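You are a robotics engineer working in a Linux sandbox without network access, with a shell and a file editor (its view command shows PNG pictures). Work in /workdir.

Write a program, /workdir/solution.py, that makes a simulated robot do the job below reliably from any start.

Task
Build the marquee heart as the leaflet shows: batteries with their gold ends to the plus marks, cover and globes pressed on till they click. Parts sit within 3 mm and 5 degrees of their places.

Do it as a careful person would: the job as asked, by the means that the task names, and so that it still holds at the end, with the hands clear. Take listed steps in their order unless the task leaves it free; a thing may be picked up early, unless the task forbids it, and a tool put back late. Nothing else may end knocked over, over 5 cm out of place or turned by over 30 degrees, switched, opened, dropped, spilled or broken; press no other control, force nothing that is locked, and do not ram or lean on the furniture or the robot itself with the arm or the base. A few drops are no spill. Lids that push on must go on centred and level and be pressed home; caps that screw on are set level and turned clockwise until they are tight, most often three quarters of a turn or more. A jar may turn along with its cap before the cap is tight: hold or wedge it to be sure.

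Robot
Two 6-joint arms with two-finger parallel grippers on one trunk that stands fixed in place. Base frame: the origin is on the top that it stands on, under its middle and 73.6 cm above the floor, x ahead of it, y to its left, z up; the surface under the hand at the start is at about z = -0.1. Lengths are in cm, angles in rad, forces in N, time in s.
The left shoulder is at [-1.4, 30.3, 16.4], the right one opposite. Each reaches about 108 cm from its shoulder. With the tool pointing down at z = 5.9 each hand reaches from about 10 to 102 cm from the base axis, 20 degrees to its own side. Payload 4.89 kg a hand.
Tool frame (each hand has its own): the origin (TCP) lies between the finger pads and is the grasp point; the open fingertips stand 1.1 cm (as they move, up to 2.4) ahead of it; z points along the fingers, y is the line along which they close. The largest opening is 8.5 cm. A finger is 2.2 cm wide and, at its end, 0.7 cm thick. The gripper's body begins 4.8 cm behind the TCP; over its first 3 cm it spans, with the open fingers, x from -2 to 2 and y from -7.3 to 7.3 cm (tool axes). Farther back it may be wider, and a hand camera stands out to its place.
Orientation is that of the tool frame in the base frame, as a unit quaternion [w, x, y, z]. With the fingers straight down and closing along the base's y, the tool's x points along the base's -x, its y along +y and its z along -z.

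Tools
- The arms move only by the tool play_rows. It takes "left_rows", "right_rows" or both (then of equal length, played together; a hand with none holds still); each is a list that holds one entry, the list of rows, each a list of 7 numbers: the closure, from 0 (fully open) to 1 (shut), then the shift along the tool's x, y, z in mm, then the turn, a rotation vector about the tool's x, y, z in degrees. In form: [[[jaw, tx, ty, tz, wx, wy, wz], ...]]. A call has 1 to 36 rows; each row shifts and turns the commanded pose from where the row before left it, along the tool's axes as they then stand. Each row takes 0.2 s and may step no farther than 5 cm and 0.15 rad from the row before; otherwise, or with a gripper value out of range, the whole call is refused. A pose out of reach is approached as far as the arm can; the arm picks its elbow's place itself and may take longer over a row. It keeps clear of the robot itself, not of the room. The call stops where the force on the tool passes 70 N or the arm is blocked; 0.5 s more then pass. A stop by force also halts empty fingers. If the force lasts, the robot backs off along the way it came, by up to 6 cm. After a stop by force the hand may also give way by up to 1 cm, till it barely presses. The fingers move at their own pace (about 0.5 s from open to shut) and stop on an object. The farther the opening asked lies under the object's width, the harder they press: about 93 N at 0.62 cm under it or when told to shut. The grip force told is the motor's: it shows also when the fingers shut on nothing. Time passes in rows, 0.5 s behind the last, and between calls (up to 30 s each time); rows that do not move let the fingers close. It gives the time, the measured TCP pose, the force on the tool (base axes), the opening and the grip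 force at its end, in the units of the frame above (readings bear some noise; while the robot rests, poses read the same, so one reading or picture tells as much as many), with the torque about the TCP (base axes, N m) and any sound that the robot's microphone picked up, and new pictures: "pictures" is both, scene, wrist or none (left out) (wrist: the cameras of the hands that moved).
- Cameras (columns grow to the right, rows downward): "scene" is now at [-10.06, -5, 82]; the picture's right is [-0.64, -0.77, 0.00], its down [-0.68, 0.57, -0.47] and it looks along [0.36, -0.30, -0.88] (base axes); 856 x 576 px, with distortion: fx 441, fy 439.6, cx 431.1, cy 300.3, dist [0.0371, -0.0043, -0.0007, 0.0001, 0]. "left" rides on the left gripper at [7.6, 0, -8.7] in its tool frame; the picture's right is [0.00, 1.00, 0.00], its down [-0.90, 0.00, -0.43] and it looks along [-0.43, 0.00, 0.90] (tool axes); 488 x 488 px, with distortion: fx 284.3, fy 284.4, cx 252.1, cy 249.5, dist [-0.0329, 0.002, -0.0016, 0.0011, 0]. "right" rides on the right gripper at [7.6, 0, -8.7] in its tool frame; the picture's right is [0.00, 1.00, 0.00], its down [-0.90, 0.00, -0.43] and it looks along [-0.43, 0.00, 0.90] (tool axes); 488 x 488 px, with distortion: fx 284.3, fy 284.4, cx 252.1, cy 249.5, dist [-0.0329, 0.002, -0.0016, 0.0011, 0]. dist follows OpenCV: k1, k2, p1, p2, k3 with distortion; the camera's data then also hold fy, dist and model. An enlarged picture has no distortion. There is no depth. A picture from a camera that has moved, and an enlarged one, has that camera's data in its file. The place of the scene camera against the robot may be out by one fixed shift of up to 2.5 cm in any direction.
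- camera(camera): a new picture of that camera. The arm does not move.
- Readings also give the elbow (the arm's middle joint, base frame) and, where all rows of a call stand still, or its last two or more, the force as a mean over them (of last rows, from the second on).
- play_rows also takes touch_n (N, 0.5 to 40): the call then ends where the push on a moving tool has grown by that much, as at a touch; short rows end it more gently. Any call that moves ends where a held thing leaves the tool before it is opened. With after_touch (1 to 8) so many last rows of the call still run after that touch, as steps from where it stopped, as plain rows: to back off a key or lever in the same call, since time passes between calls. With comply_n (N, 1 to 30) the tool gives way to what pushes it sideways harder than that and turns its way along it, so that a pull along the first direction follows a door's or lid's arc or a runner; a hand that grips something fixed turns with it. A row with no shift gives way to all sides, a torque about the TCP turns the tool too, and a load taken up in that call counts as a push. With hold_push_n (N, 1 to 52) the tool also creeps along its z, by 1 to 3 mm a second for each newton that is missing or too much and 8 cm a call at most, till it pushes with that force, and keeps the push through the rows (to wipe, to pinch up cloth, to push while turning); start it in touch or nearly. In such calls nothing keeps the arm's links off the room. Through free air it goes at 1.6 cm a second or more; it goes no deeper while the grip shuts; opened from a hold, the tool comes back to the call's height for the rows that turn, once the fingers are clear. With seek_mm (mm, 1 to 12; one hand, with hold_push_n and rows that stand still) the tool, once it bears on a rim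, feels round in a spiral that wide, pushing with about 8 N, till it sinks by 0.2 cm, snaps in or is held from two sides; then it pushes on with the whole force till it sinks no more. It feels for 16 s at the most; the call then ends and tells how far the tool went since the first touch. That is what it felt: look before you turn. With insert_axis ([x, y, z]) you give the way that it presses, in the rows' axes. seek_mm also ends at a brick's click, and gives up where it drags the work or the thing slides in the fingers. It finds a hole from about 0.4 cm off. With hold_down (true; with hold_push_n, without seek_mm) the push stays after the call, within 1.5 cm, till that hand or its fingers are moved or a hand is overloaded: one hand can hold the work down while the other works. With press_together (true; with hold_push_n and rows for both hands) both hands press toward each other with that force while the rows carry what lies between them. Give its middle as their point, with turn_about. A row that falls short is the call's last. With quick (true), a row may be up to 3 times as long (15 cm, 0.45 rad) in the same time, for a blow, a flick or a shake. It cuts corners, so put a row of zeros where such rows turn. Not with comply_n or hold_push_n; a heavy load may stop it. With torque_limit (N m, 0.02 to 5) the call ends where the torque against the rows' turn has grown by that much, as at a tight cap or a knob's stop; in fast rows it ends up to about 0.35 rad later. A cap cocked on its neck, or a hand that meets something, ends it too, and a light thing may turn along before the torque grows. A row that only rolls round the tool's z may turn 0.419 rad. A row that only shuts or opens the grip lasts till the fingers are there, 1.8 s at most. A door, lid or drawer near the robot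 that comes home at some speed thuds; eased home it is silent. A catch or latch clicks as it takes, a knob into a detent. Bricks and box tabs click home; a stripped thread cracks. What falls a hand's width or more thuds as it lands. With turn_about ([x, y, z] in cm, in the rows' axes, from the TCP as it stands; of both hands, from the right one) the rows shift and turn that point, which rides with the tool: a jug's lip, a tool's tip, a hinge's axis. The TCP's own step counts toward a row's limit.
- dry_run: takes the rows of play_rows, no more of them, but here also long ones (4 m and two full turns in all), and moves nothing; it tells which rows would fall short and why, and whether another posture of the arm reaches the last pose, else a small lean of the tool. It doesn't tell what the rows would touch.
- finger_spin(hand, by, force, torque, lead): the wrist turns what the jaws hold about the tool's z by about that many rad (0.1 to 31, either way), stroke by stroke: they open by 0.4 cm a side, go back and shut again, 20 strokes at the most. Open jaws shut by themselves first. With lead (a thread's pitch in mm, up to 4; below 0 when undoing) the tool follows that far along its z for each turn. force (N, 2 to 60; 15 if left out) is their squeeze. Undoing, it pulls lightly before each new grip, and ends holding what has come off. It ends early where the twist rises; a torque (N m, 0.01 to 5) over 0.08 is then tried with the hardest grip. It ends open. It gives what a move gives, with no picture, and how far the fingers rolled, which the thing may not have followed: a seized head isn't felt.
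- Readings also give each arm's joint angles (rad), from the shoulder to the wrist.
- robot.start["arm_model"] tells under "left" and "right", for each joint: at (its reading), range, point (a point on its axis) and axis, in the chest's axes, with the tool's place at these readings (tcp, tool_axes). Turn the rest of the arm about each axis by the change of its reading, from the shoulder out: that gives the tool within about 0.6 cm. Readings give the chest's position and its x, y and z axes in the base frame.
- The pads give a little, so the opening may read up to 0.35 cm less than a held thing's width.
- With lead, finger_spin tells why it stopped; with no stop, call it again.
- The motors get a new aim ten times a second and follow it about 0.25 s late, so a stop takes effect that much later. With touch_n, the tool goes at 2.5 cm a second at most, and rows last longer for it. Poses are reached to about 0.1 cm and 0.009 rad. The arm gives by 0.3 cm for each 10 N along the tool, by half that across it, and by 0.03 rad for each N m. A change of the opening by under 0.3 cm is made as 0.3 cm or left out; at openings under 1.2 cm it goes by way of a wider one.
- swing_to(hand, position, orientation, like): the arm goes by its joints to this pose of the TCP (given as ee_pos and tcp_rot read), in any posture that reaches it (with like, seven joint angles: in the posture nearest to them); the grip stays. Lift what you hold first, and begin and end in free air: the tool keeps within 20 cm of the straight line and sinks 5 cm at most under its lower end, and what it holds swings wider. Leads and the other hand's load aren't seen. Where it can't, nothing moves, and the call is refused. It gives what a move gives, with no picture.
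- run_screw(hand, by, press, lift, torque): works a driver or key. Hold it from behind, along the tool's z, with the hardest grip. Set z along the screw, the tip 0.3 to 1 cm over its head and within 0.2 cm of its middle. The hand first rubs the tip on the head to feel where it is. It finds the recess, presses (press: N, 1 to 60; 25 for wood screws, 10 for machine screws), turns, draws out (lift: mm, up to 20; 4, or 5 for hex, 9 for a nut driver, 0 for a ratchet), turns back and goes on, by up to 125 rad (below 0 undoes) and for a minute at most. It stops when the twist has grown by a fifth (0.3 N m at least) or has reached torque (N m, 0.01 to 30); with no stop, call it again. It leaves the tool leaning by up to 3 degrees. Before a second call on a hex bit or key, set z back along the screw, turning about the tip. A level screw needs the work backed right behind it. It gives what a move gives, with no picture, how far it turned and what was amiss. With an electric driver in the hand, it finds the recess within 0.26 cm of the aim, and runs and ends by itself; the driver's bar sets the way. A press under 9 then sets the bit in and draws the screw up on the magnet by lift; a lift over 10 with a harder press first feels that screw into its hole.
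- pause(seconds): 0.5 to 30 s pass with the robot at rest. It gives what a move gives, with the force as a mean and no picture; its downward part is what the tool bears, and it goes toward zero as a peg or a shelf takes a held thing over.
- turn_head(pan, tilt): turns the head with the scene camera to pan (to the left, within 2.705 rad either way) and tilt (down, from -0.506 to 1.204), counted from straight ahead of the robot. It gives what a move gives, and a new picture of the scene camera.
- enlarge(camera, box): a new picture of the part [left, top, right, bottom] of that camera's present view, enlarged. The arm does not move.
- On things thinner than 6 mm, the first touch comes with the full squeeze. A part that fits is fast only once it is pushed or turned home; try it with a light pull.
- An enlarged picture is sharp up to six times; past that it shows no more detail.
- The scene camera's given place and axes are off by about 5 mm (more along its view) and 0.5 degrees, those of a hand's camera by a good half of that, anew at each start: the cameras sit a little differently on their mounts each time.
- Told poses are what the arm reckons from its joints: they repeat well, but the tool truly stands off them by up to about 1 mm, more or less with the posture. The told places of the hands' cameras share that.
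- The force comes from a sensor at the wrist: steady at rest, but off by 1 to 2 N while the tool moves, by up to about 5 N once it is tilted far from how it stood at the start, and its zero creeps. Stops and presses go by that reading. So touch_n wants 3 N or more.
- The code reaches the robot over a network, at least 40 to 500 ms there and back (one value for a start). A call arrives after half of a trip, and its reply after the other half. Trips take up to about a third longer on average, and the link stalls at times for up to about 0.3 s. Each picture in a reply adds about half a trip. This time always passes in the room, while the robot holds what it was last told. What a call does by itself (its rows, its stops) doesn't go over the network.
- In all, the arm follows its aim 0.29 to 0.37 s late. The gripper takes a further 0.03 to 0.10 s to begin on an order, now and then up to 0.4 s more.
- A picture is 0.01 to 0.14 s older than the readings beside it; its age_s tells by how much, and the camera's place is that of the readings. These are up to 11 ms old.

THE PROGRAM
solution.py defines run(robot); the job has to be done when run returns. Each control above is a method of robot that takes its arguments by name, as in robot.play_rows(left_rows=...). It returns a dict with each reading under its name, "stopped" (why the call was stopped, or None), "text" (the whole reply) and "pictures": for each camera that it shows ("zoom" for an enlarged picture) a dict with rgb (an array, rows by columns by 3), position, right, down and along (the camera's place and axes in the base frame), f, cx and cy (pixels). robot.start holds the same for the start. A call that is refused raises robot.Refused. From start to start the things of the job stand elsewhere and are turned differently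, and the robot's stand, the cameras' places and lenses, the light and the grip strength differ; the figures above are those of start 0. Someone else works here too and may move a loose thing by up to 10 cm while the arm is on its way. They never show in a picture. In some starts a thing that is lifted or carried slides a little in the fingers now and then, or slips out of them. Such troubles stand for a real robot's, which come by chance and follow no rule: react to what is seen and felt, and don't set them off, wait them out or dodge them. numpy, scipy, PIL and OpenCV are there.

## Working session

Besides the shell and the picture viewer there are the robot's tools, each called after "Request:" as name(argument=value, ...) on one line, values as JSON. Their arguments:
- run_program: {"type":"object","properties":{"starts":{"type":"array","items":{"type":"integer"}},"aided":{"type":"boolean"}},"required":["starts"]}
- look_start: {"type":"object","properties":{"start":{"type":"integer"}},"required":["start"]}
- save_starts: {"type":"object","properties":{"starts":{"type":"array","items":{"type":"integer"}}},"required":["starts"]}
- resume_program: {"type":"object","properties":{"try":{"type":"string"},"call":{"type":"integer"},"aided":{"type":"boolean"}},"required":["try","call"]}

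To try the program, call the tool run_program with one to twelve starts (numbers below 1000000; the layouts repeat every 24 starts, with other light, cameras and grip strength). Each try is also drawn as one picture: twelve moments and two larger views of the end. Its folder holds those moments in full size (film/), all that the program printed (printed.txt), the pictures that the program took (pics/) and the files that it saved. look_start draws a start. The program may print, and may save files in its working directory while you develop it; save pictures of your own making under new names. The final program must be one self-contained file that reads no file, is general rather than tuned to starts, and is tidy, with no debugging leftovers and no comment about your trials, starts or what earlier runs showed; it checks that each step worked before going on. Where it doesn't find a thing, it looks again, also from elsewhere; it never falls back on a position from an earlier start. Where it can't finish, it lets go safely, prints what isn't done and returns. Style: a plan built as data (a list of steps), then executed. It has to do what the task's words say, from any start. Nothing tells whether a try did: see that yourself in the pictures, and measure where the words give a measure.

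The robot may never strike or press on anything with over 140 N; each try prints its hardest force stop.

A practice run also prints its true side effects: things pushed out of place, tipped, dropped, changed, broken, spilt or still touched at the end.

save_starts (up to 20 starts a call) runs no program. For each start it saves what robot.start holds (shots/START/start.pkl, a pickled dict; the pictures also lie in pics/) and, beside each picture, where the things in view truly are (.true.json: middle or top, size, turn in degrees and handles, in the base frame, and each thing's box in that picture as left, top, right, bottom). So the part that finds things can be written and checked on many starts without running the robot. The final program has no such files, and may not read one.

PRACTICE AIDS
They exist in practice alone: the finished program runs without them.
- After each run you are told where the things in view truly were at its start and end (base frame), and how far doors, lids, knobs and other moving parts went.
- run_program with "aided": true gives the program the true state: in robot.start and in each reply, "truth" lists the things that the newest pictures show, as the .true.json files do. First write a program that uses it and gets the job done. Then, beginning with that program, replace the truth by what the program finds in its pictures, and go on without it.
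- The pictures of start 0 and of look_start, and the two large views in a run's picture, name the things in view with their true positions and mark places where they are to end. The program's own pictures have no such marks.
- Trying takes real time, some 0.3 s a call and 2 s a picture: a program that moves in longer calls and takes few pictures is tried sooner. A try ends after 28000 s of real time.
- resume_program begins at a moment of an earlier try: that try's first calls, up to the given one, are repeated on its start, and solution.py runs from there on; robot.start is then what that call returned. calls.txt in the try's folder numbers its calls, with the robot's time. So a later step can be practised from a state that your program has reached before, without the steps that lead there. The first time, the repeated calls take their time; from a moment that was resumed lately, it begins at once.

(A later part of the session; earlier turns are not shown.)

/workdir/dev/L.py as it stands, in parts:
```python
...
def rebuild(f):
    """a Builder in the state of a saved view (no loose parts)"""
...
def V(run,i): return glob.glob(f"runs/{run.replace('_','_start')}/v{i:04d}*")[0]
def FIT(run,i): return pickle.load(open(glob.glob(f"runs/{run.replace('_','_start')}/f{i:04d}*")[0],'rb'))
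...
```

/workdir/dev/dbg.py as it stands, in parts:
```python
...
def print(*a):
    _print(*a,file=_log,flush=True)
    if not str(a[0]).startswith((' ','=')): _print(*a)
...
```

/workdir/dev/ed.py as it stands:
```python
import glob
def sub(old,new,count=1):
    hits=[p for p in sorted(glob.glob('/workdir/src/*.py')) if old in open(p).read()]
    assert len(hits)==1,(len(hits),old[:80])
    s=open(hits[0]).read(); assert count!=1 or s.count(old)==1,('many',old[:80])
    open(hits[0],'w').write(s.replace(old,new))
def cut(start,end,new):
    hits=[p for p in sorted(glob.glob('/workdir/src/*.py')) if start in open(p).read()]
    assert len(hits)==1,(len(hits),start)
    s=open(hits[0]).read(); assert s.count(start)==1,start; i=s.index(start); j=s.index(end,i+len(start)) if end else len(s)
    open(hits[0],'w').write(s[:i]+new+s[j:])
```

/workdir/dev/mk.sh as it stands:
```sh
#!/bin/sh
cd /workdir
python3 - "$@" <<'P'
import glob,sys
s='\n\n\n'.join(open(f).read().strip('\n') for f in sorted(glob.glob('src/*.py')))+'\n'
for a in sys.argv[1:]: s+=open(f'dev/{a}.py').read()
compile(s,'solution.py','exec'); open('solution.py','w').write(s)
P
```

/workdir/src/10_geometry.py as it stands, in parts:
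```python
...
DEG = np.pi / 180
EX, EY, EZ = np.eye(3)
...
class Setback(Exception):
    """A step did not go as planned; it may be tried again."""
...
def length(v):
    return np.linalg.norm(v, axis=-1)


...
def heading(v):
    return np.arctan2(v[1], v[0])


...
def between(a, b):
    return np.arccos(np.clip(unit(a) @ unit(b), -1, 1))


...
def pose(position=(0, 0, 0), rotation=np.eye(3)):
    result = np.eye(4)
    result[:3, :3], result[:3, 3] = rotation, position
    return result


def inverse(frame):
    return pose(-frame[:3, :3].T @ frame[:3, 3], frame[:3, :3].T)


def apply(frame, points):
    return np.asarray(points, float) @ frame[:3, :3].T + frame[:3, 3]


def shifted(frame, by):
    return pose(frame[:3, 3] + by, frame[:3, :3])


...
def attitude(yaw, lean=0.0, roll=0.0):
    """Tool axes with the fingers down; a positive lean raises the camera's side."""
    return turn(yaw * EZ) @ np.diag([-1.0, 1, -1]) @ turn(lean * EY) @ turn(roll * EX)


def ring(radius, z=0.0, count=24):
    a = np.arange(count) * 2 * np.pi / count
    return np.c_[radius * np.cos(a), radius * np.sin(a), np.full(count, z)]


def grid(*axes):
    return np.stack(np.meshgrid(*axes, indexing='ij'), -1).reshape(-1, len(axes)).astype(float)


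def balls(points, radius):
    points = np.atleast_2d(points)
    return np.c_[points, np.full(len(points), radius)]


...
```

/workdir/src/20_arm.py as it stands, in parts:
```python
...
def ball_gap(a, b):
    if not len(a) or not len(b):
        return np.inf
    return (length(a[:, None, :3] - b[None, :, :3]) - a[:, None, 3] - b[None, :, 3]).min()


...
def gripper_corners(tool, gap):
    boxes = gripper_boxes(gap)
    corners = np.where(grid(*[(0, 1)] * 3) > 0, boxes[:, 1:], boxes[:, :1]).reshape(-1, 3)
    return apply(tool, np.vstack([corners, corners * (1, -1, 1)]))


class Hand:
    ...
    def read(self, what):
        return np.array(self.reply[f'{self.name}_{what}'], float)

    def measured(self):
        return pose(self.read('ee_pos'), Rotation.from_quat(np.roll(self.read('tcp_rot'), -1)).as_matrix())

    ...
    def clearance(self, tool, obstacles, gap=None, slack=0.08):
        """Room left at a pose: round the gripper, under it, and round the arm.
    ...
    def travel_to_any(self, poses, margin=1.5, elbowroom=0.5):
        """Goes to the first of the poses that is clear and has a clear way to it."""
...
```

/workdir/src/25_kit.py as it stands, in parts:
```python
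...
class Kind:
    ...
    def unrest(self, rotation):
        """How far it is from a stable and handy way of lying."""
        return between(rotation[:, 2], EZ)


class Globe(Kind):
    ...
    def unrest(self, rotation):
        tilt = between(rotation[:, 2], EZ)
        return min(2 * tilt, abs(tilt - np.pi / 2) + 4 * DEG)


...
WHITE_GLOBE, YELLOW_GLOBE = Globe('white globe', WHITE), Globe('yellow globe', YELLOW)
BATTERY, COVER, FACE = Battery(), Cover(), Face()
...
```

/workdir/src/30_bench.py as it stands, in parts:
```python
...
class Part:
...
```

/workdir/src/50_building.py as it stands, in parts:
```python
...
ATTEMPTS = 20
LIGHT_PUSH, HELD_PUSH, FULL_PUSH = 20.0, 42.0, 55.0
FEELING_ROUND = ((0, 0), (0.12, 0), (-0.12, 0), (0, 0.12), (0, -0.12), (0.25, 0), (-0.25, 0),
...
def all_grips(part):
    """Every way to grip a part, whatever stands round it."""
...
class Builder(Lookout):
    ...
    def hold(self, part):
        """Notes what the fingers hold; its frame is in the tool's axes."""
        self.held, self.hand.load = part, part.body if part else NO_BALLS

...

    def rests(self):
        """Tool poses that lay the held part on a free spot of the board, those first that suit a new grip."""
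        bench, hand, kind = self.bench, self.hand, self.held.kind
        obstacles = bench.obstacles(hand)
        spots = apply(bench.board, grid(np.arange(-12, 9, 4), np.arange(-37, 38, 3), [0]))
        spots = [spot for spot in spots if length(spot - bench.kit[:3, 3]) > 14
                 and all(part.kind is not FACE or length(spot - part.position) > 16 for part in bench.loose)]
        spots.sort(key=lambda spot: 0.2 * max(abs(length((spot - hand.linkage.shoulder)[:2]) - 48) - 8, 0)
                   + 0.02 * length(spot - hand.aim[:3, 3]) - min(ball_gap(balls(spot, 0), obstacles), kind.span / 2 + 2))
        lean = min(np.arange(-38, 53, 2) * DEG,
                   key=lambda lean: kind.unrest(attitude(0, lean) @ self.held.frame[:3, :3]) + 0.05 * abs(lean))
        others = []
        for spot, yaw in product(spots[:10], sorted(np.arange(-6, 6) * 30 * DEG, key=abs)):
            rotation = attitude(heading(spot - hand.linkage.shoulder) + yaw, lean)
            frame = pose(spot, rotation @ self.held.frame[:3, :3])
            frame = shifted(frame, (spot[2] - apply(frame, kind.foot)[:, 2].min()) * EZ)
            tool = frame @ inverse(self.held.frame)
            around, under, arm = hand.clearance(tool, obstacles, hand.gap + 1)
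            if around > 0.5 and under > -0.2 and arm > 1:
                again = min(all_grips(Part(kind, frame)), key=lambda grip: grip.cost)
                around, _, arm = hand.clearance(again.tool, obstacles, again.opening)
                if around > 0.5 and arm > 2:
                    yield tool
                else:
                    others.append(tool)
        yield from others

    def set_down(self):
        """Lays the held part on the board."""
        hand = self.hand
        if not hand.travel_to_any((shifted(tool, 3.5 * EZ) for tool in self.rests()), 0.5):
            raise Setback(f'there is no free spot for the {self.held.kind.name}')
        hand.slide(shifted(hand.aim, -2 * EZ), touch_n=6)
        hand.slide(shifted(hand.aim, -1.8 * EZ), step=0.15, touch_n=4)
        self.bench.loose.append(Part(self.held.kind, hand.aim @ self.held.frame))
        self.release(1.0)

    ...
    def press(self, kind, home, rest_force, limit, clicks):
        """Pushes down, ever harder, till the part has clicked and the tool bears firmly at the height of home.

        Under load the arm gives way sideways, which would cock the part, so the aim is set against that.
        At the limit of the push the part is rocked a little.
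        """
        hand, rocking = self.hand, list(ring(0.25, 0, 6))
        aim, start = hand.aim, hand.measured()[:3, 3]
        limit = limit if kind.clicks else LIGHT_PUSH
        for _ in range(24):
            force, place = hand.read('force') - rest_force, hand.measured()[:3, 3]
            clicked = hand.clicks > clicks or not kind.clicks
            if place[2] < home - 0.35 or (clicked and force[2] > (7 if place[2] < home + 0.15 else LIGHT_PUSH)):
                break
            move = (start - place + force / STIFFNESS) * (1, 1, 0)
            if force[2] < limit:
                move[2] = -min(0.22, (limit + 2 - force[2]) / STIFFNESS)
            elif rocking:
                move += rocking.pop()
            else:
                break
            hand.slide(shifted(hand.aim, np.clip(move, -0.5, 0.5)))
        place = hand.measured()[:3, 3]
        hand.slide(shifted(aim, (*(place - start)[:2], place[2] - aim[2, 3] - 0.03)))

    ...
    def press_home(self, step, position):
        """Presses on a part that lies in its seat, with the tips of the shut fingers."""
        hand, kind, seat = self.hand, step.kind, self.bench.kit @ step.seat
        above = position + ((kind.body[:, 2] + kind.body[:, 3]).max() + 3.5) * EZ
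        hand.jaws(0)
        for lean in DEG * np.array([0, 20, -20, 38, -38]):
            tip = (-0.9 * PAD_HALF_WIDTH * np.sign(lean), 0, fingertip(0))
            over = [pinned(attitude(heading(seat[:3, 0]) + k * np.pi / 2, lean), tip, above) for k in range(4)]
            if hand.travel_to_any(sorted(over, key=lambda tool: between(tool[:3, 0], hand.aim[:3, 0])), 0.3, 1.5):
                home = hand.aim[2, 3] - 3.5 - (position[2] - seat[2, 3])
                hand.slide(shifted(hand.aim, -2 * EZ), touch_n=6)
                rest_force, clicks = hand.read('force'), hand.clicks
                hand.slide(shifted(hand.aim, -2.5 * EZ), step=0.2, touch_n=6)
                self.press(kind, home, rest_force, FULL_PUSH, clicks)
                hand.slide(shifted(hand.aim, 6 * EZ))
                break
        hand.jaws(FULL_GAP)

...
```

```bash
cd /workdir; mkdir -p bak/018 && cp src/* bak/018/; python3 dev/sm.py 018 500; grep -A16 "yellow globe 3 call" runs/018_start31/log.txt | cut -c1-170; grep -h "   press" runs/018_start31/log.txt runs/018_start40/log.txt | cut -c10-250
```

```text
31 (L7) calls 708 t 902 cpu 73 last yg3 snaps 10 setdown 84 home b2,wg3,wg5 F 51 worst 0.42 | b1:pick#47(0.91,0.16,1d) b1:check_g#52(0.89,0.09,6d) b1:check_g#55(0.98,0.25,6d) 
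     b2:[call 85 play_rows] ['stopped in row 3 (right hand): the held thing left the tool; the commanded pose is now the measured one'] 
     !battery 2: the right arm stopped short: stopped in row 3 (right hand): the held thing left the tool; the commanded pose is now the measured one b2:inspect#130(0.78,0.42,0d) wg1:study#218(0.28,0.31,89d) wg1:study#218(0.31,0.72,99d) 
     !white globe 1: no white globe lies wh
32 (L8) calls 655 t 989 cpu 60 last yg5 snaps 13 setdown 6 home b2 F 46 worst 0.12 | :shell#5(0.50) b1:study#42(0.54,0.17,1d) b1:study#42(0.50,0.04,0d) b2:study#76(0.39,0.33,9d) wg3:study#282(0.40,0.07,2d) wg5:touch*4#419 yg3:touch*2#568 
     !The marquee heart is built.
40 (L16) calls 1018 t 1267 cpu 66 last yg5 snaps 13 setdown 5 home b2,wg1,wg2,wg3,wg4,wg5,yg1,yg2,yg3,yg4 F 49 worst 0.26 | :shell#5(0.56) b2:inspect#133(0.80,0.26,1d) wg5:study#572(0.38,0.09,38d) wg5:inspect#615(0.96,0.15,0d) yg5:study#965(0.31,0.35,15d) yg5:study#965(0.30,1.56,110d) 
     !yellow globe 5: no yellow globe lies where one was seen 
     !The marquee heart is built.
46 (L22) calls 693 t 1024 cpu 59 last yg5 snaps 13 setdown 7 home  F 32 worst 0.13 | :shell#5(0.52) b1:check_g#54(0.97,0.30,3d) b1:touch*3#55 b1:inspect#75(0.53,0.07,0d) c:pick#127(0.87,0.17,1d) wg4:touch*3#343 wg5:pick#374(1.00,0.18,1d) wg5:check_g#379(0.95,0.33,4d) yg2:touch*5#493 yg5:touch*3#659 
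     !The marquee heart is built.
== yellow globe 3 call 629 t 797 cpu 51
  632 study yellow globe 0.96 at [ 17.18 -32.42   0.06] moved [-0.01 -0.01  0.04] 22.1deg tilt 125
  636 grip right yaw 158 lean 0 roll 0 w 2.10 open 2.60 cost 3.45
  637 pick yellow globe 1.00 at [ 17.15 -32.4    0.07] moved [-0.02  0.01  0.01] 0.9deg tilt 126
  642 check_grip yellow globe 0.91 at [0.   0.01 1.53] moved [ 0.    0.01 -0.  ] 1.6deg tilt 124
  642 SET DOWN
yellow globe 3: there is no free spot for the yellow globe
  644 SET DOWN
freeing the hand: there is no free spot for the yellow globe
  645 SET DOWN
freeing the hand: there is no free spot for the yellow globe
  646 SET DOWN
freeing the hand: there is no free spot for the yellow globe
  646 SET DOWN
yellow globe 3: there is no free spot for the yellow globe
  647 SET DOWN
freeing the hand: there is no free spot for the yellow globe
 0.56 0.57/4N(0,1) 0.39/6N(0,2) 0.18/9N(2,3) 0.15/13N(2,2) 0.17/1N(6,2)
 0.47 0.45/7N(1,2) 0.36/10N(4,1) 0.35/17N(4,5) 0.33/24N(4,1) 0.30/31N(5,2) 0.28/36N(7,3) 0.26/44N(6,3) 0.24/44N(4,13) 0.22/43N(3,6) 0.22/43N(2,9) 0.21/44N(3,6) 0.21/41N(4,7) 0.20/44N(5,3) 0.19/47N(6,9) 0.23/2N(4,0)
 0.20 0.11/3N(3,0) 0.10/9N(3,2) 0.11/1N(3,0)
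 0.19 0.17/6N(0,1) 0.05/11N(3,2) 0.06/2N(3,1)
 -0.02 -0.03/7N(1,1) -0.03/13N(3,4) -0.03/4N(4,1)
 0.22 0.20/7N(1,2) 0.18/14N(1,1) 0.17/21N(2,2) 0.16/29N(1,1) 0.14/34N(2,2) 0.06/38N(3,2) 0.10/1N(2,2)
 0.18 0.15/8N(1,2) 0.14/16N(2,3) 0.12/23N(4,3) 0.02/27N(5,1) 0.03/5N(5,4)
 0.18 0.18/8N(1,1) 0.16/16N(2,3) 0.16/22N(2,0) 0.14/30N(3,2) 0.10/35N(6,1) -0.03/42N(3,3) -0.03/43N(5,2) -0.04/44N(6,5) -0.05/44N(5,10) -0.04/42N(4,7) -0.03/41N(6,7) -0.04/46N(5,3) -0.04/45N(6,5) -0.05/47N(6,6) -0.00/5N(8,0)
 0.20 0.19/6N(1,1) 0.17/11N(4,2) 0.16/16N(2,2) 0.15/22N(3,2) 0.13/27N(4,2) 0.12/34N(2,1) 0.12/38N(4,1) 0.01/42N(4,1) 0.06/3N(3,1)
 0.20 0.20/6N(2,1) 0.18/11N(2,1) 0.17/16N(2,2) 0.16/22N(6,1) 0.13/26N(4,1) 0.08/32N(5,1) 0.03/37N(2,1) -0.11/38N(4,2) -0.12/45N(2,2) -0.11/51N(5,14) -0.11/44N(4,9) -0.11/43N(3,8) -0.12/44N(1,8) -0.02/8N(0,1)
 0.20 0.18/8N(0,2) 0.17/16N(1,4) 0.16/22N(2,2) 0.15/28N(1,1) 0.14/39N(2,2) 0.13/43N(2,2) 0.13/45N(4,7) 0.12/44N(6,10) 0.13/41N(6,3) 0.13/45N(6,0) 0.11/45N(8,3) 0.13/43N(10,7) 0.12/47N(9,10) 0.16/5N(9,2)
 0.21 0.21/5N(1,1) 0.19/10N(1,0) 0.18/16N(1,1) 0.17/21N(2,3) 0.16/27N(1,2) 0.15/32N(2,1) 0.14/40N(1,2) 0.07/44N(6,0) 0.03/48N(4,2) 0.08/4N(5,1)
 0.24 0.22/8N(2,1) 0.20/14N(2,0) 0.18/22N(5,2) 0.17/28N(5,1) 0.16/35N(4,2) 0.03/41N(2,1) 0.07/5N(2,4)
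 0.24 0.21/6N(1,1) 0.19/13N(2,3) 0.18/19N(1,2) 0.16/25N(1,4) 0.06/31N(7,2) 0.08/4N(4,1)
 0.39 0.38/2N(2,2) 0.38/8N(1,3) 0.07/5N(2,1) 0.03/10N(2,3) 0.03/1N(2,1)
 0.54 0.55/5N(0,2) 0.53/10N(1,2) 0.46/13N(4,1) 0.41/18N(6,0) 0.33/18N(7,3) 0.31/25N(7,2) 0.31/29N(7,3) 0.31/34N(7,2) 0.30/39N(7,2) 0.30/43N(7,1) 0.30/43N(7,5) 0.29/41N(7,9) 0.29/42N(7,3) 0.29/44N(6,9) 0.29/46N(6,8) 0.29/47N(6,7) 0.28/44N(8,6
 0.23 0.14/2N(1,0) 0.09/6N(1,2) 0.04/11N(1,3) 0.06/1N(1,0)
 0.12 0.12/5N(1,1) 0.10/9N(3,2) 0.03/12N(5,1) 0.04/1N(4,0)
 -0.02 -0.02/7N(1,1) -0.02/11N(1,2) -0.02/2N(2,1)
 0.16 0.13/5N(1,2) 0.12/10N(2,0) 0.11/16N(2,2) 0.10/24N(4,1) 0.07/29N(9,3) -0.03/32N(4,3) -0.07/38N(4,4) -0.07/40N(5,2) -0.08/43N(5,2) -0.11/44N(8,8) -0.11/44N(9,3) -0.11/43N(10,8) -0.08/41N(10,9) -0.10/46N(9,2) -0.09/44N(6,7) -0.10/47N(2,10
 0.10 0.08/4N(1,1) 0.07/9N(4,0) 0.06/15N(5,3) 0.06/19N(3,2) 0.04/25N(2,1) 0.02/31N(3,2) 0.02/35N(2,2) 0.01/40N(2,1) -0.03/45N(5,1) -0.03/0N(2,2)
 0.14 0.14/7N(1,1) 0.12/13N(2,1) 0.11/19N(1,1) 0.09/26N(2,2) 0.02/31N(1,1) -0.12/33N(4,1) -0.13/40N(4,2) -0.14/44N(4,1) -0.16/45N(5,6) -0.15/42N(4,6) -0.15/44N(4,1) -0.14/42N(3,8) -0.13/42N(6,7) -0.14/42N(5,8) -0.16/45N(4,6) -0.10/4N(8,0)
 0.07 0.06/6N(1,1) 0.05/11N(3,2) 0.03/15N(1,2) 0.03/20N(1,1) -0.00/26N(3,3) -0.01/33N(1,2) -0.01/37N(1,2) -0.02/42N(4,1) -0.12/45N(6,2) -0.05/4N(1,1)
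 0.14 0.13/4N(1,1) 0.13/9N(2,1) 0.11/13N(4,2) 0.11/17N(3,1) 0.09/23N(2,2) 0.00/26N(4,2) -0.05/30N(3,0) -0.08/35N(2,1) -0.09/39N(1,2) -0.10/41N(2,2) -0.10/43N(1,1) -0.10/44N(3,7) -0.11/42N(4,10) -0.11/46N(3,3) -0.11/45N(4,5) -0.13/47N(6,8) -0
 0.07 0.07/4N(1,1) 0.06/9N(2,2) 0.05/13N(1,0) 0.04/18N(1,1) 0.03/24N(0,2) 0.03/28N(5,3) 0.03/33N(1,2) 0.02/37N(2,3) 0.03/41N(5,1) 0.02/46N(4,1) -0.09/49N(1,5) -0.04/2N(1,1)
 0.16 0.16/6N(1,1) 0.15/12N(5,3) 0.15/16N(2,1) 0.13/22N(4,2) 0.10/30N(4,2) -0.08/29N(1,2) -0.10/36N(1,3) -0.11/43N(2,1) -0.10/43N(4,6) -0.11/37N(6,7) -0.13/46N(4,3) -0.13/46N(5,4) -0.13/46N(4,5) -0.16/49N(1,8) -0.16/49N(3,5) -0.06/6N(4,2)
 0.04 0.03/5N(1,1) 0.02/9N(1,1) 0.00/15N(3,3) 0.00/19N(1,2) -0.02/25N(1,1) -0.03/30N(1,2) -0.03/34N(2,0) -0.06/38N(6,1) -0.15/41N(4,2) -0.10/3N(1,0)
 0.12 0.12/4N(0,1) 0.11/8N(1,2) 0.08/12N(2,2) 0.06/16N(1,1) 0.04/20N(2,1) 0.01/24N(4,1) -0.00/28N(8,2) -0.15/29N(4,2) -0.28/33N(2,3) -0.30/37N(1,2) -0.31/40N(2,2) -0.32/43N(1,3) -0.33/43N(4,8) -0.33/42N(4,6) -0.33/45N(3,2) -0.33/44N(4,4) -0.
 0.13 0.12/5N(0,1) 0.11/9N(2,1) 0.10/13N(2,2) 0.09/17N(2,3) 0.08/23N(1,2) 0.08/27N(4,1) 0.07/31N(3,1) 0.06/35N(2,2) 0.04/39N(3,1) -0.06/42N(3,3) -0.02/3N(4,2)
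 0.14 0.12/5N(0,0) 0.10/10N(1,1) 0.09/15N(1,1) 0.07/20N(1,1) 0.04/23N(4,2) -0.04/28N(2,1) -0.09/32N(4,0) -0.10/38N(2,3) -0.11/42N(2,1) -0.13/42N(3,6) -0.13/40N(7,9) -0.13/46N(6,4) -0.13/45N(6,5) -0.13/46N(8,9) -0.13/46N(3,9) -0.13/46N(1,9) -
 0.09 0.07/5N(1,1) 0.06/10N(2,2) 0.04/14N(0,1) 0.03/19N(0,1) 0.03/24N(2,2) 0.02/31N(3,3) 0.01/35N(3,3) 0.00/40N(4,2) -0.01/44N(5,0) -0.10/48N(4,4) -0.03/4N(2,1)
 0.16 0.14/7N(1,1) 0.13/13N(1,3) 0.13/18N(1,0) 0.12/24N(1,2) 0.00/30N(2,2) -0.05/34N(1,1) -0.04/41N(4,4) -0.04/41N(3,2) -0.05/44N(3,3) -0.04/43N(6,7) -0.03/41N(5,6) -0.05/47N(5,1) -0.05/47N(5,7) -0.06/47N(6,9) -0.07/48N(3,8) -0.09/48N(2,7) -
 0.13 0.12/5N(4,1) 0.11/10N(2,1) 0.10/15N(3,4) 0.09/19N(2,1) 0.08/24N(4,2) 0.07/32N(2,2) 0.07/36N(3,2) 0.06/41N(4,1) -0.04/44N(1,3) 0.01/4N(2,1)
 0.15 0.14/4N(2,1) 0.13/9N(3,1) 0.11/14N(1,3) 0.10/21N(2,3) 0.09/25N(4,0) 0.11/30N(8,1) -0.07/30N(2,3) -0.08/34N(3,2) -0.09/39N(3,3) -0.10/44N(4,1) -0.11/44N(6,6) -0.12/43N(13,6) -0.10/43N(11,6) -0.11/44N(9,10) -0.11/44N(6,9) -0.13/45N(4,8) 
 0.14 0.13/5N(1,1) 0.12/9N(2,1) 0.11/13N(2,2) 0.10/18N(1,3) 0.09/24N(2,2) 0.08/28N(4,2) 0.07/33N(1,3) 0.06/37N(4,1) 0.05/41N(2,3) 0.03/45N(1,1) -0.07/48N(10,2) 0.00/3N(9,3)
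 0.20 0.19/5N(0,1) 0.17/9N(2,1) 0.15/13N(2,1) 0.13/19N(3,2) 0.12/21N(3,0) 0.11/27N(4,2) -0.09/29N(1,4) -0.11/33N(2,2) -0.12/36N(4,2) -0.14/41N(4,2) -0.14/44N(4,4) -0.14/43N(4,7) -0.14/42N(6,10) -0.17/44N(6,5) -0.17/45N(8,6) -0.16/45N(7,7) -0
 0.12 0.11/4N(1,1) 0.10/9N(1,1) 0.09/14N(2,2) 0.08/18N(1,1) 0.07/24N(1,1) 0.03/30N(4,3) 0.02/34N(2,1) 0.01/38N(1,1) 0.01/43N(1,1) -0.10/46N(4,2) -0.05/3N(2,0)
 0.09 0.08/5N(5,0) 0.08/9N(4,2) 0.07/14N(2,2) 0.07/20N(1,2) 0.06/23N(2,2) 0.06/28N(1,3) 0.04/31N(3,1) -0.13/32N(4,1) -0.32/33N(4,2) -0.33/1N(7,2)
```

```bash
cd /workdir && python3 - <<'E'
import glob,re
for d in sorted(glob.glob('runs/01[458]_*')):
    L=open(d+'/log.txt').read().split('\n')
    for i,l in enumerate(L):
        if ' insert ' in l:
            t=[]
            for m in L[i+1:]:
                if m.startswith('    touch'): t.append(m[15:].replace('  ',' '))
                elif 'heard' in m: pass
                else: break
            if len(t)>1:
                g=[x for x in L[:i] if 'check_grip' in x][-1]
                print(d[5:],l.strip()[:40],'|',re.sub(r' +',' ',g.split('check_grip')[1])[:95],'|',len(t),t[0][-6:],t[-1])
E
grep -A22 "battery 2 call" runs/018_start31/log.txt | cut -c1-200 | head -14
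```

```text
014_start25 201 insert yaw -143 lean -45 roll 0 gap  |  white globe 0.94 at [-0.53 -0.05 1.78] moved [-0.02 -0.02 -0. ] 0.8deg tilt 1 | 2  0.72] [-0.1 -0.07 0.19]
014_start25 247 insert yaw -167 lean -42 roll 1 gap  |  white globe 0.79 at [-0.44 -0.05 1.8 ] moved [-0. -0.02 -0.01] 1.1deg tilt 1 | 2  0.69] [-0.12 -0.03 0.19]
014_start25 358 insert yaw -86 lean -41 roll -1 gap  |  white globe 0.94 at [-0.43 -0.05 1.82] moved [-0. -0.01 -0.01] 1.1deg tilt 1 | 2  0.83] [ 0.01 -0.12 0.16]
014_start25 543 insert yaw 57 lean -38 roll -1 gap 1 |  yellow globe 0.90 at [-0.49 -0.07 1.77] moved [-0. -0.01 0.01] 0.8deg tilt 1 | 2  0.83] [0.07 0.1 0.21]
014_start25 661 insert yaw 54 lean -39 roll -0 gap 2 |  yellow globe 0.86 at [-0.46 -0.05 1.81] moved [-0.01 -0.01 -0. ] 1.2deg tilt 1 | 2  0.67] [0.07 0.1 0.24]
014_start42 165 insert yaw 84 lean 35 roll 0 gap 5.1 |  cover 0.65 at [-0.31 0.01 2.04] moved [-0.14 0. 0.15] 0.4deg tilt 0 | 3  0.54] [-0.01 -0.12 0.18]
014_start42 270 insert yaw -143 lean -40 roll -1 gap |  white globe 0.97 at [-0.47 0.02 1.8 ] moved [-0. 0. -0.01] 0.6deg tilt 0 | 2  0.54] [-0.1 -0.07 0.08]
014_start42 563 insert yaw -111 lean -39 roll -0 gap |  yellow globe 0.90 at [-0.5 0. 1.78] moved [-0.01 0. -0.01] 0.3deg tilt 0 | 2 . 0.7] [-0.04 -0.11 0.08]
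015_start26 635 insert yaw 115 lean -39 roll 0 gap 2 |  yellow globe 0.93 at [-0.54 -0. 1.7 ] moved [-0.03 -0.01 -0.09] 1.7deg tilt 2 | 2  0.62] [-0.05 0.11 0.15]
015_start28 363 insert yaw -100 lean -25 roll -0 gap |  white globe 0.81 at [-0.46 0.02 1.83] moved [-0. 0. 0.] 0.2deg tilt 0 | 3  0.66] [0.02 0.12 0.07]
015_start29 51 insert yaw -84 lean -4 roll 0 gap 1.4 |  battery 0.98 at [0.11 0.01 1.82] moved [ 0.11 -0.01 -0.12] 3.5deg tilt 94 | 3  1.65] [-0.01 0.12 0.28]
015_start29 262 insert yaw 135 lean -39 roll 0 gap 2 |  white globe 1.00 at [-0.44 0.02 1.84] moved [-0.01 0. -0. ] 0.5deg tilt 0 | 2  0.58] [-0.09 0.08 0.05]
015_start29 301 insert yaw 93 lean -45 roll 2 gap 2. |  white globe 0.92 at [-0.58 0.02 2.06] moved [0.01 0.01 0.01] 1.5deg tilt 1 | 5  0.89] [0.12 0.01 0.03]
015_start29 378 insert yaw 73 lean -25 roll 0 gap 1. |  white globe 0.88 at [-0.52 0.02 1.78] moved [-0.02 0.01 -0.02] 1.8deg tilt 2 | 2  0.55] [0.03 0.11 0.16]
015_start29 519 insert yaw 114 lean -40 roll -0 gap  |  yellow globe 1.00 at [-0.48 0.02 1.81] moved [-0. 0. -0.01] 0.8deg tilt 1 | 2  0.55] [-0.05 0.11 0.02]
015_start29 554 insert yaw 42 lean -38 roll -0 gap 1 |  yellow globe 0.97 at [-0.52 0.01 1.8 ] moved [-0.02 -0. -0. ] 0.6deg tilt 1 | 4  0.66] [-0.08 0.09 0.04]
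015_start32 366 insert yaw -128 lean -39 roll -0 gap |  white globe 0.90 at [-0.55 0.03 1.83] moved [-0.05 0.02 0.03] 0.7deg tilt 1 | 2  0.63] [-0.07 -0.09 0.09]
015_start32 421 insert yaw 124 lean -40 roll 0 gap 2 |  white globe 1.00 at [-0.45 0.03 1.81] moved [ 0. 0.01 -0.01] 0.7deg tilt 1 | 2  0.67] [-0.07 0.1  0.04]
015_start32 614 insert yaw -79 lean -47 roll 0 gap 2 |  white globe 0.85 at [-0.68 0.02 1.98] moved [-0.01 -0. 0. ] 1.2deg tilt 1 | 3  0.62] [-0.02 0.12 0.05]
015_start33 267 insert yaw -134 lean -44 roll -0 gap |  white globe 0.97 at [-0.45 0.01 1.81] moved [-0. 0.01 -0.01] 0.2deg tilt 0 | 2  0.58] [-0.08 -0.09 0.13]
015_start33 639 insert yaw -130 lean -38 roll -0 gap |  yellow globe 0.87 at [-0.49 0.01 1.82] moved [-0.01 0.01 0.01] 0.9deg tilt 1 | 2  0.62] [-0.08 -0.09 0.2 ]
015_start33 757 insert yaw 46 lean -39 roll -1 gap 2 |  yellow globe 0.86 at [-0.53 0.01 1.78] moved [-0.01 0.01 -0.01] 0.6deg tilt 1 | 2  0.62] [0.08 0.09 0.2 ]
015_start46 412 insert yaw -91 lean -40 roll -0 gap  |  white globe 0.97 at [-0.48 0.01 1.81] moved [-0.01 0. -0.01] 0.3deg tilt 1 | 3  0.76] [0.  0.12 0.14]
015_start58 341 insert yaw -82 lean -40 roll -0 gap  |  white globe 0.90 at [-0.49 0.02 1.8 ] moved [-0.01 0. -0.01] 1.1deg tilt 1 | 2  0.55] [ 0.02 -0.12 0.2 ]
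018_start31 278 insert yaw 93 lean -40 roll 0 gap 1. |  white globe 0.93 at [-0.51 0.01 1.78] moved [-0.01 0. -0.02] 0.5deg tilt 1 | 2  0.84] [-0.01 0.12 0.18]
018_start31 426 insert yaw -104 lean -40 roll -1 gap |  white globe 0.97 at [-0.43 0.01 1.83] moved [-0. 0. -0.01] 0.5deg tilt 0 | 2  0.62] [-0.03 -0.12 0.2 ]
018_start32 419 insert yaw 76 lean -40 roll -0 gap 2 |  white globe 1.00 at [-0.51 0.02 1.79] moved [-0.01 0.01 -0.01] 1.3deg tilt 1 | 4  0.68] [-0.12 0.03 0.08]
018_start32 568 insert yaw 107 lean -39 roll -0 gap  |  yellow globe 0.94 at [-0.45 0.02 1.84] moved [-0.01 0.01 -0. ] 0.4deg tilt 0 | 2  0.62] [-0.04 0.11 0.05]
018_start46 55 insert yaw -93 lean -3 roll 0 gap 1.4 |  battery 0.97 at [ 0.19 -0.02 1.71] moved [ 0.17 -0.01 -0.25] 3.1deg tilt 93 | 3  1.74] [0.01 0.12 0.69]
018_start46 343 insert yaw -80 lean -41 roll -0 gap  |  white globe 0.84 at [-0.47 -0.01 1.71] moved [-0. -0. -0.] 0.3deg tilt 0 | 3  0.88] [-0.02 0.12 0.49]
018_start46 493 insert yaw -132 lean -39 roll 1 gap  |  yellow globe 0.87 at [-0.47 -0.01 1.82] moved [-0.01 0. -0.01] 1.0deg tilt 1 | 5  0.53] [-0.09 0.08 0.1 ]
018_start46 659 insert yaw -58 lean -38 roll 0 gap 2 |  yellow globe 0.91 at [-0.52 -0.01 1.8 ] moved [-0.01 -0.01 0. ] 0.7deg tilt 1 | 3  0.81] [-0.06 0.1  0.14]
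== battery 2 call 72 t 102 cpu 12
  75 study battery 0.90 at [-15.69 -10.73   0.67] moved [ 0.18  0.02 -0.04] 2.6deg tilt 90
  80 grip right yaw -12 lean 45 roll 0 w 1.43 open 2.63 cost 0.79
  81 pick battery 0.75 at [-15.71 -10.71   0.67] moved [-0.02  0.02  0.01] 0.0deg tilt 90
   [call 85 play_rows] ['stopped in row 3 (right hand): the held thing left the tool; the commanded pose is now the measured one']
  85 STOP from [ 15.28 -59.43   3.11] yaw -12 lean 45 roll -0 to [ 15.28 -59.43   7.61] yaw -12 lean 45 roll -0 3 now [ 15.28 -59.42   7.66] yaw -12 lean 45 roll 0 q [-1.1  -0.11  2.49  1.81  2.14 -0.
battery 2: the right arm stopped short: stopped in row 3 (right hand): the held thing left the tool; the commanded pose is now the measured one
  92 study battery 0.83 at [-15.53 -10.69   0.68] moved [ 0.07  0.02 -0.03] 2.9deg tilt 90
  92 study battery 0.82 at [-15.53 -10.68   0.68] moved [0. 0. 0.] 0.0deg tilt 90
  97 grip right yaw -12 lean 45 roll 0 w 1.43 open 2.63 cost 2.27
  98 pick battery 0.69 at [-15.54 -10.69   0.69] moved [-0.01 -0.    0.  ] 0.0deg tilt 90
  103 check_grip battery 1.00 at [-0.49  0.    2.37] moved [-0.02  0.   -0.01] 0.1deg tilt 89
  106 check_grip battery 0.92 at [-0.49  0.    2.37] moved [-0.01 -0.   -0.01] 0.0deg tilt 90
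  107 insert yaw 84 lean 45 roll -0 gap 1.43
```

```bash
cd /workdir && cat > dev/t.py <<'E'
from ed import *
sub("LIGHT_PUSH, HELD_PUSH, FULL_PUSH = 20.0, 42.0, 55.0","LIGHT_PUSH, FULL_PUSH = 24.0, 55.0    # a held part would slide in the fingers under more than a light push")
sub('''        At the limit of the push the part is rocked a little.
        """
        hand, rocking = self.hand, list(ring(0.25, 0, 6))
        aim, start = hand.aim, hand.measured()[:3, 3]
        limit = limit if kind.clicks else LIGHT_PUSH
''','''        Under the full push the part is rocked a little.
        """
        hand, rocking = self.hand, list(ring(0.25, 0, 6)) if limit == FULL_PUSH else []
        aim, start = hand.aim, hand.measured()[:3, 3]
''')
sub("self.press(kind, home, rest_force, FULL_PUSH, clicks)","self.press(kind, home, rest_force, FULL_PUSH if kind.clicks else LIGHT_PUSH, clicks)")
cut("    def rests(self):","    def set_down",'''    def free_spots(self):
        """Spots on the board with room for the held part, the handiest first."""
        bench, hand = self.bench, self.hand
        obstacles = bench.obstacles(hand)

        def cost(spot):
            room = min(ball_gap(balls(spot, 0), obstacles), self.held.kind.span / 2 + 2)
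            stretch = max(abs(length((spot - hand.linkage.shoulder)[:2]) - 48) - 8, 0)
            return 0.2 * stretch + 0.02 * length(spot - hand.aim[:3, 3]) - room

        hearts = [bench.kit[:3, 3]] + [part.position for part in bench.loose if part.kind is FACE]
        spots = apply(bench.board, grid(np.arange(-12, 9, 4), np.arange(-37, 38, 3), [0]))
        return sorted((spot for spot in spots if length(hearts - spot).min() > 15), key=cost)[:10]

    def rests(self, lean):
        """Tool poses that lay the held part on a free spot, those first that suit a new grip."""
        hand, kind = self.hand, self.held.kind
        obstacles, others = self.bench.obstacles(hand), []
        for spot, yaw in product(self.free_spots(), sorted(np.arange(-6, 6) * 30 * DEG, key=abs)):
            rotation = attitude(heading(spot - hand.linkage.shoulder) + yaw, lean)
            frame = pose(spot, rotation @ self.held.frame[:3, :3])
            frame = shifted(frame, (spot[2] - apply(frame, kind.foot)[:, 2].min()) * EZ)
            tool = frame @ inverse(self.held.frame)
            around, under, arm = hand.clearance(tool, obstacles, hand.gap + 1)
            if around > 0.5 and under > -0.3 and arm > 1:
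                again = min(all_grips(Part(kind, frame)), key=lambda grip: grip.cost)
                around, _, arm = hand.clearance(again.tool, obstacles, again.opening)
                if around > 0.5 and arm > 2:
                    yield tool
                else:
                    others.append(tool)
        yield from others

''')
sub('''        """Lays the held part on the board."""
        hand = self.hand
        if not hand.travel_to_any((shifted(tool, 3.5 * EZ) for tool in self.rests()), 0.5):
''','''        """Lays the held part on the board, leaning the hand so that it comes to lie well."""
        hand, kind = self.hand, self.held.kind

        def cost(lean):
            tool = pose(rotation=attitude(0, lean))
            frame = tool @ self.held.frame
            drop = apply(frame, kind.foot)[:, 2].min() - gripper_corners(tool, hand.gap)[:, 2].min()
            return kind.unrest(frame[:3, :3]) + 0.05 * abs(lean) + 10 * max(drop - 0.1, 0)

        best = min(np.arange(-38, 53, 2) * DEG, key=cost)
        if not any(hand.travel_to_any((shifted(tool, 3.5 * EZ) for tool in self.rests(lean)), 0.5)
                   for lean in (best, best / 2, 0)):
''')
sub("raise Setback(f'there is no free spot for the {self.held.kind.name}')","raise Setback(f'there is no free spot for the {kind.name}')")
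sub("self.bench.loose.append(Part(self.held.kind, hand.aim @ self.held.frame))","self.bench.loose.append(Part(kind, hand.aim @ self.held.frame))")
E
python3 dev/t.py && dev/mk.sh dbg && cat > dev/t.py <<'E'
from L import *
import time
B,v=rebuild(V('018_31',642)); h=B.hand; h.opening=0; h.reply['right_finger_gap']=2.05
B.hold(Part(YELLOW_GLOBE,inverse(v.tool)@FIT('018_31',642)['frame'],True))
def tr(p): t=p[-1]; print(apply(inverse(B.bench.kit),t[:3,3]),np.arcsin(t[2,0])/DEG,between((t@B.held.frame)[:3,2],EZ)/DEG,time.process_time()); raise SystemExit
h.travel=tr; B.set_down()
E
python3 dev/t.py
```

```text
[ -3.92 -31.36   6.01] 15.999999999999751 108.59782146109653 0.703252907
```

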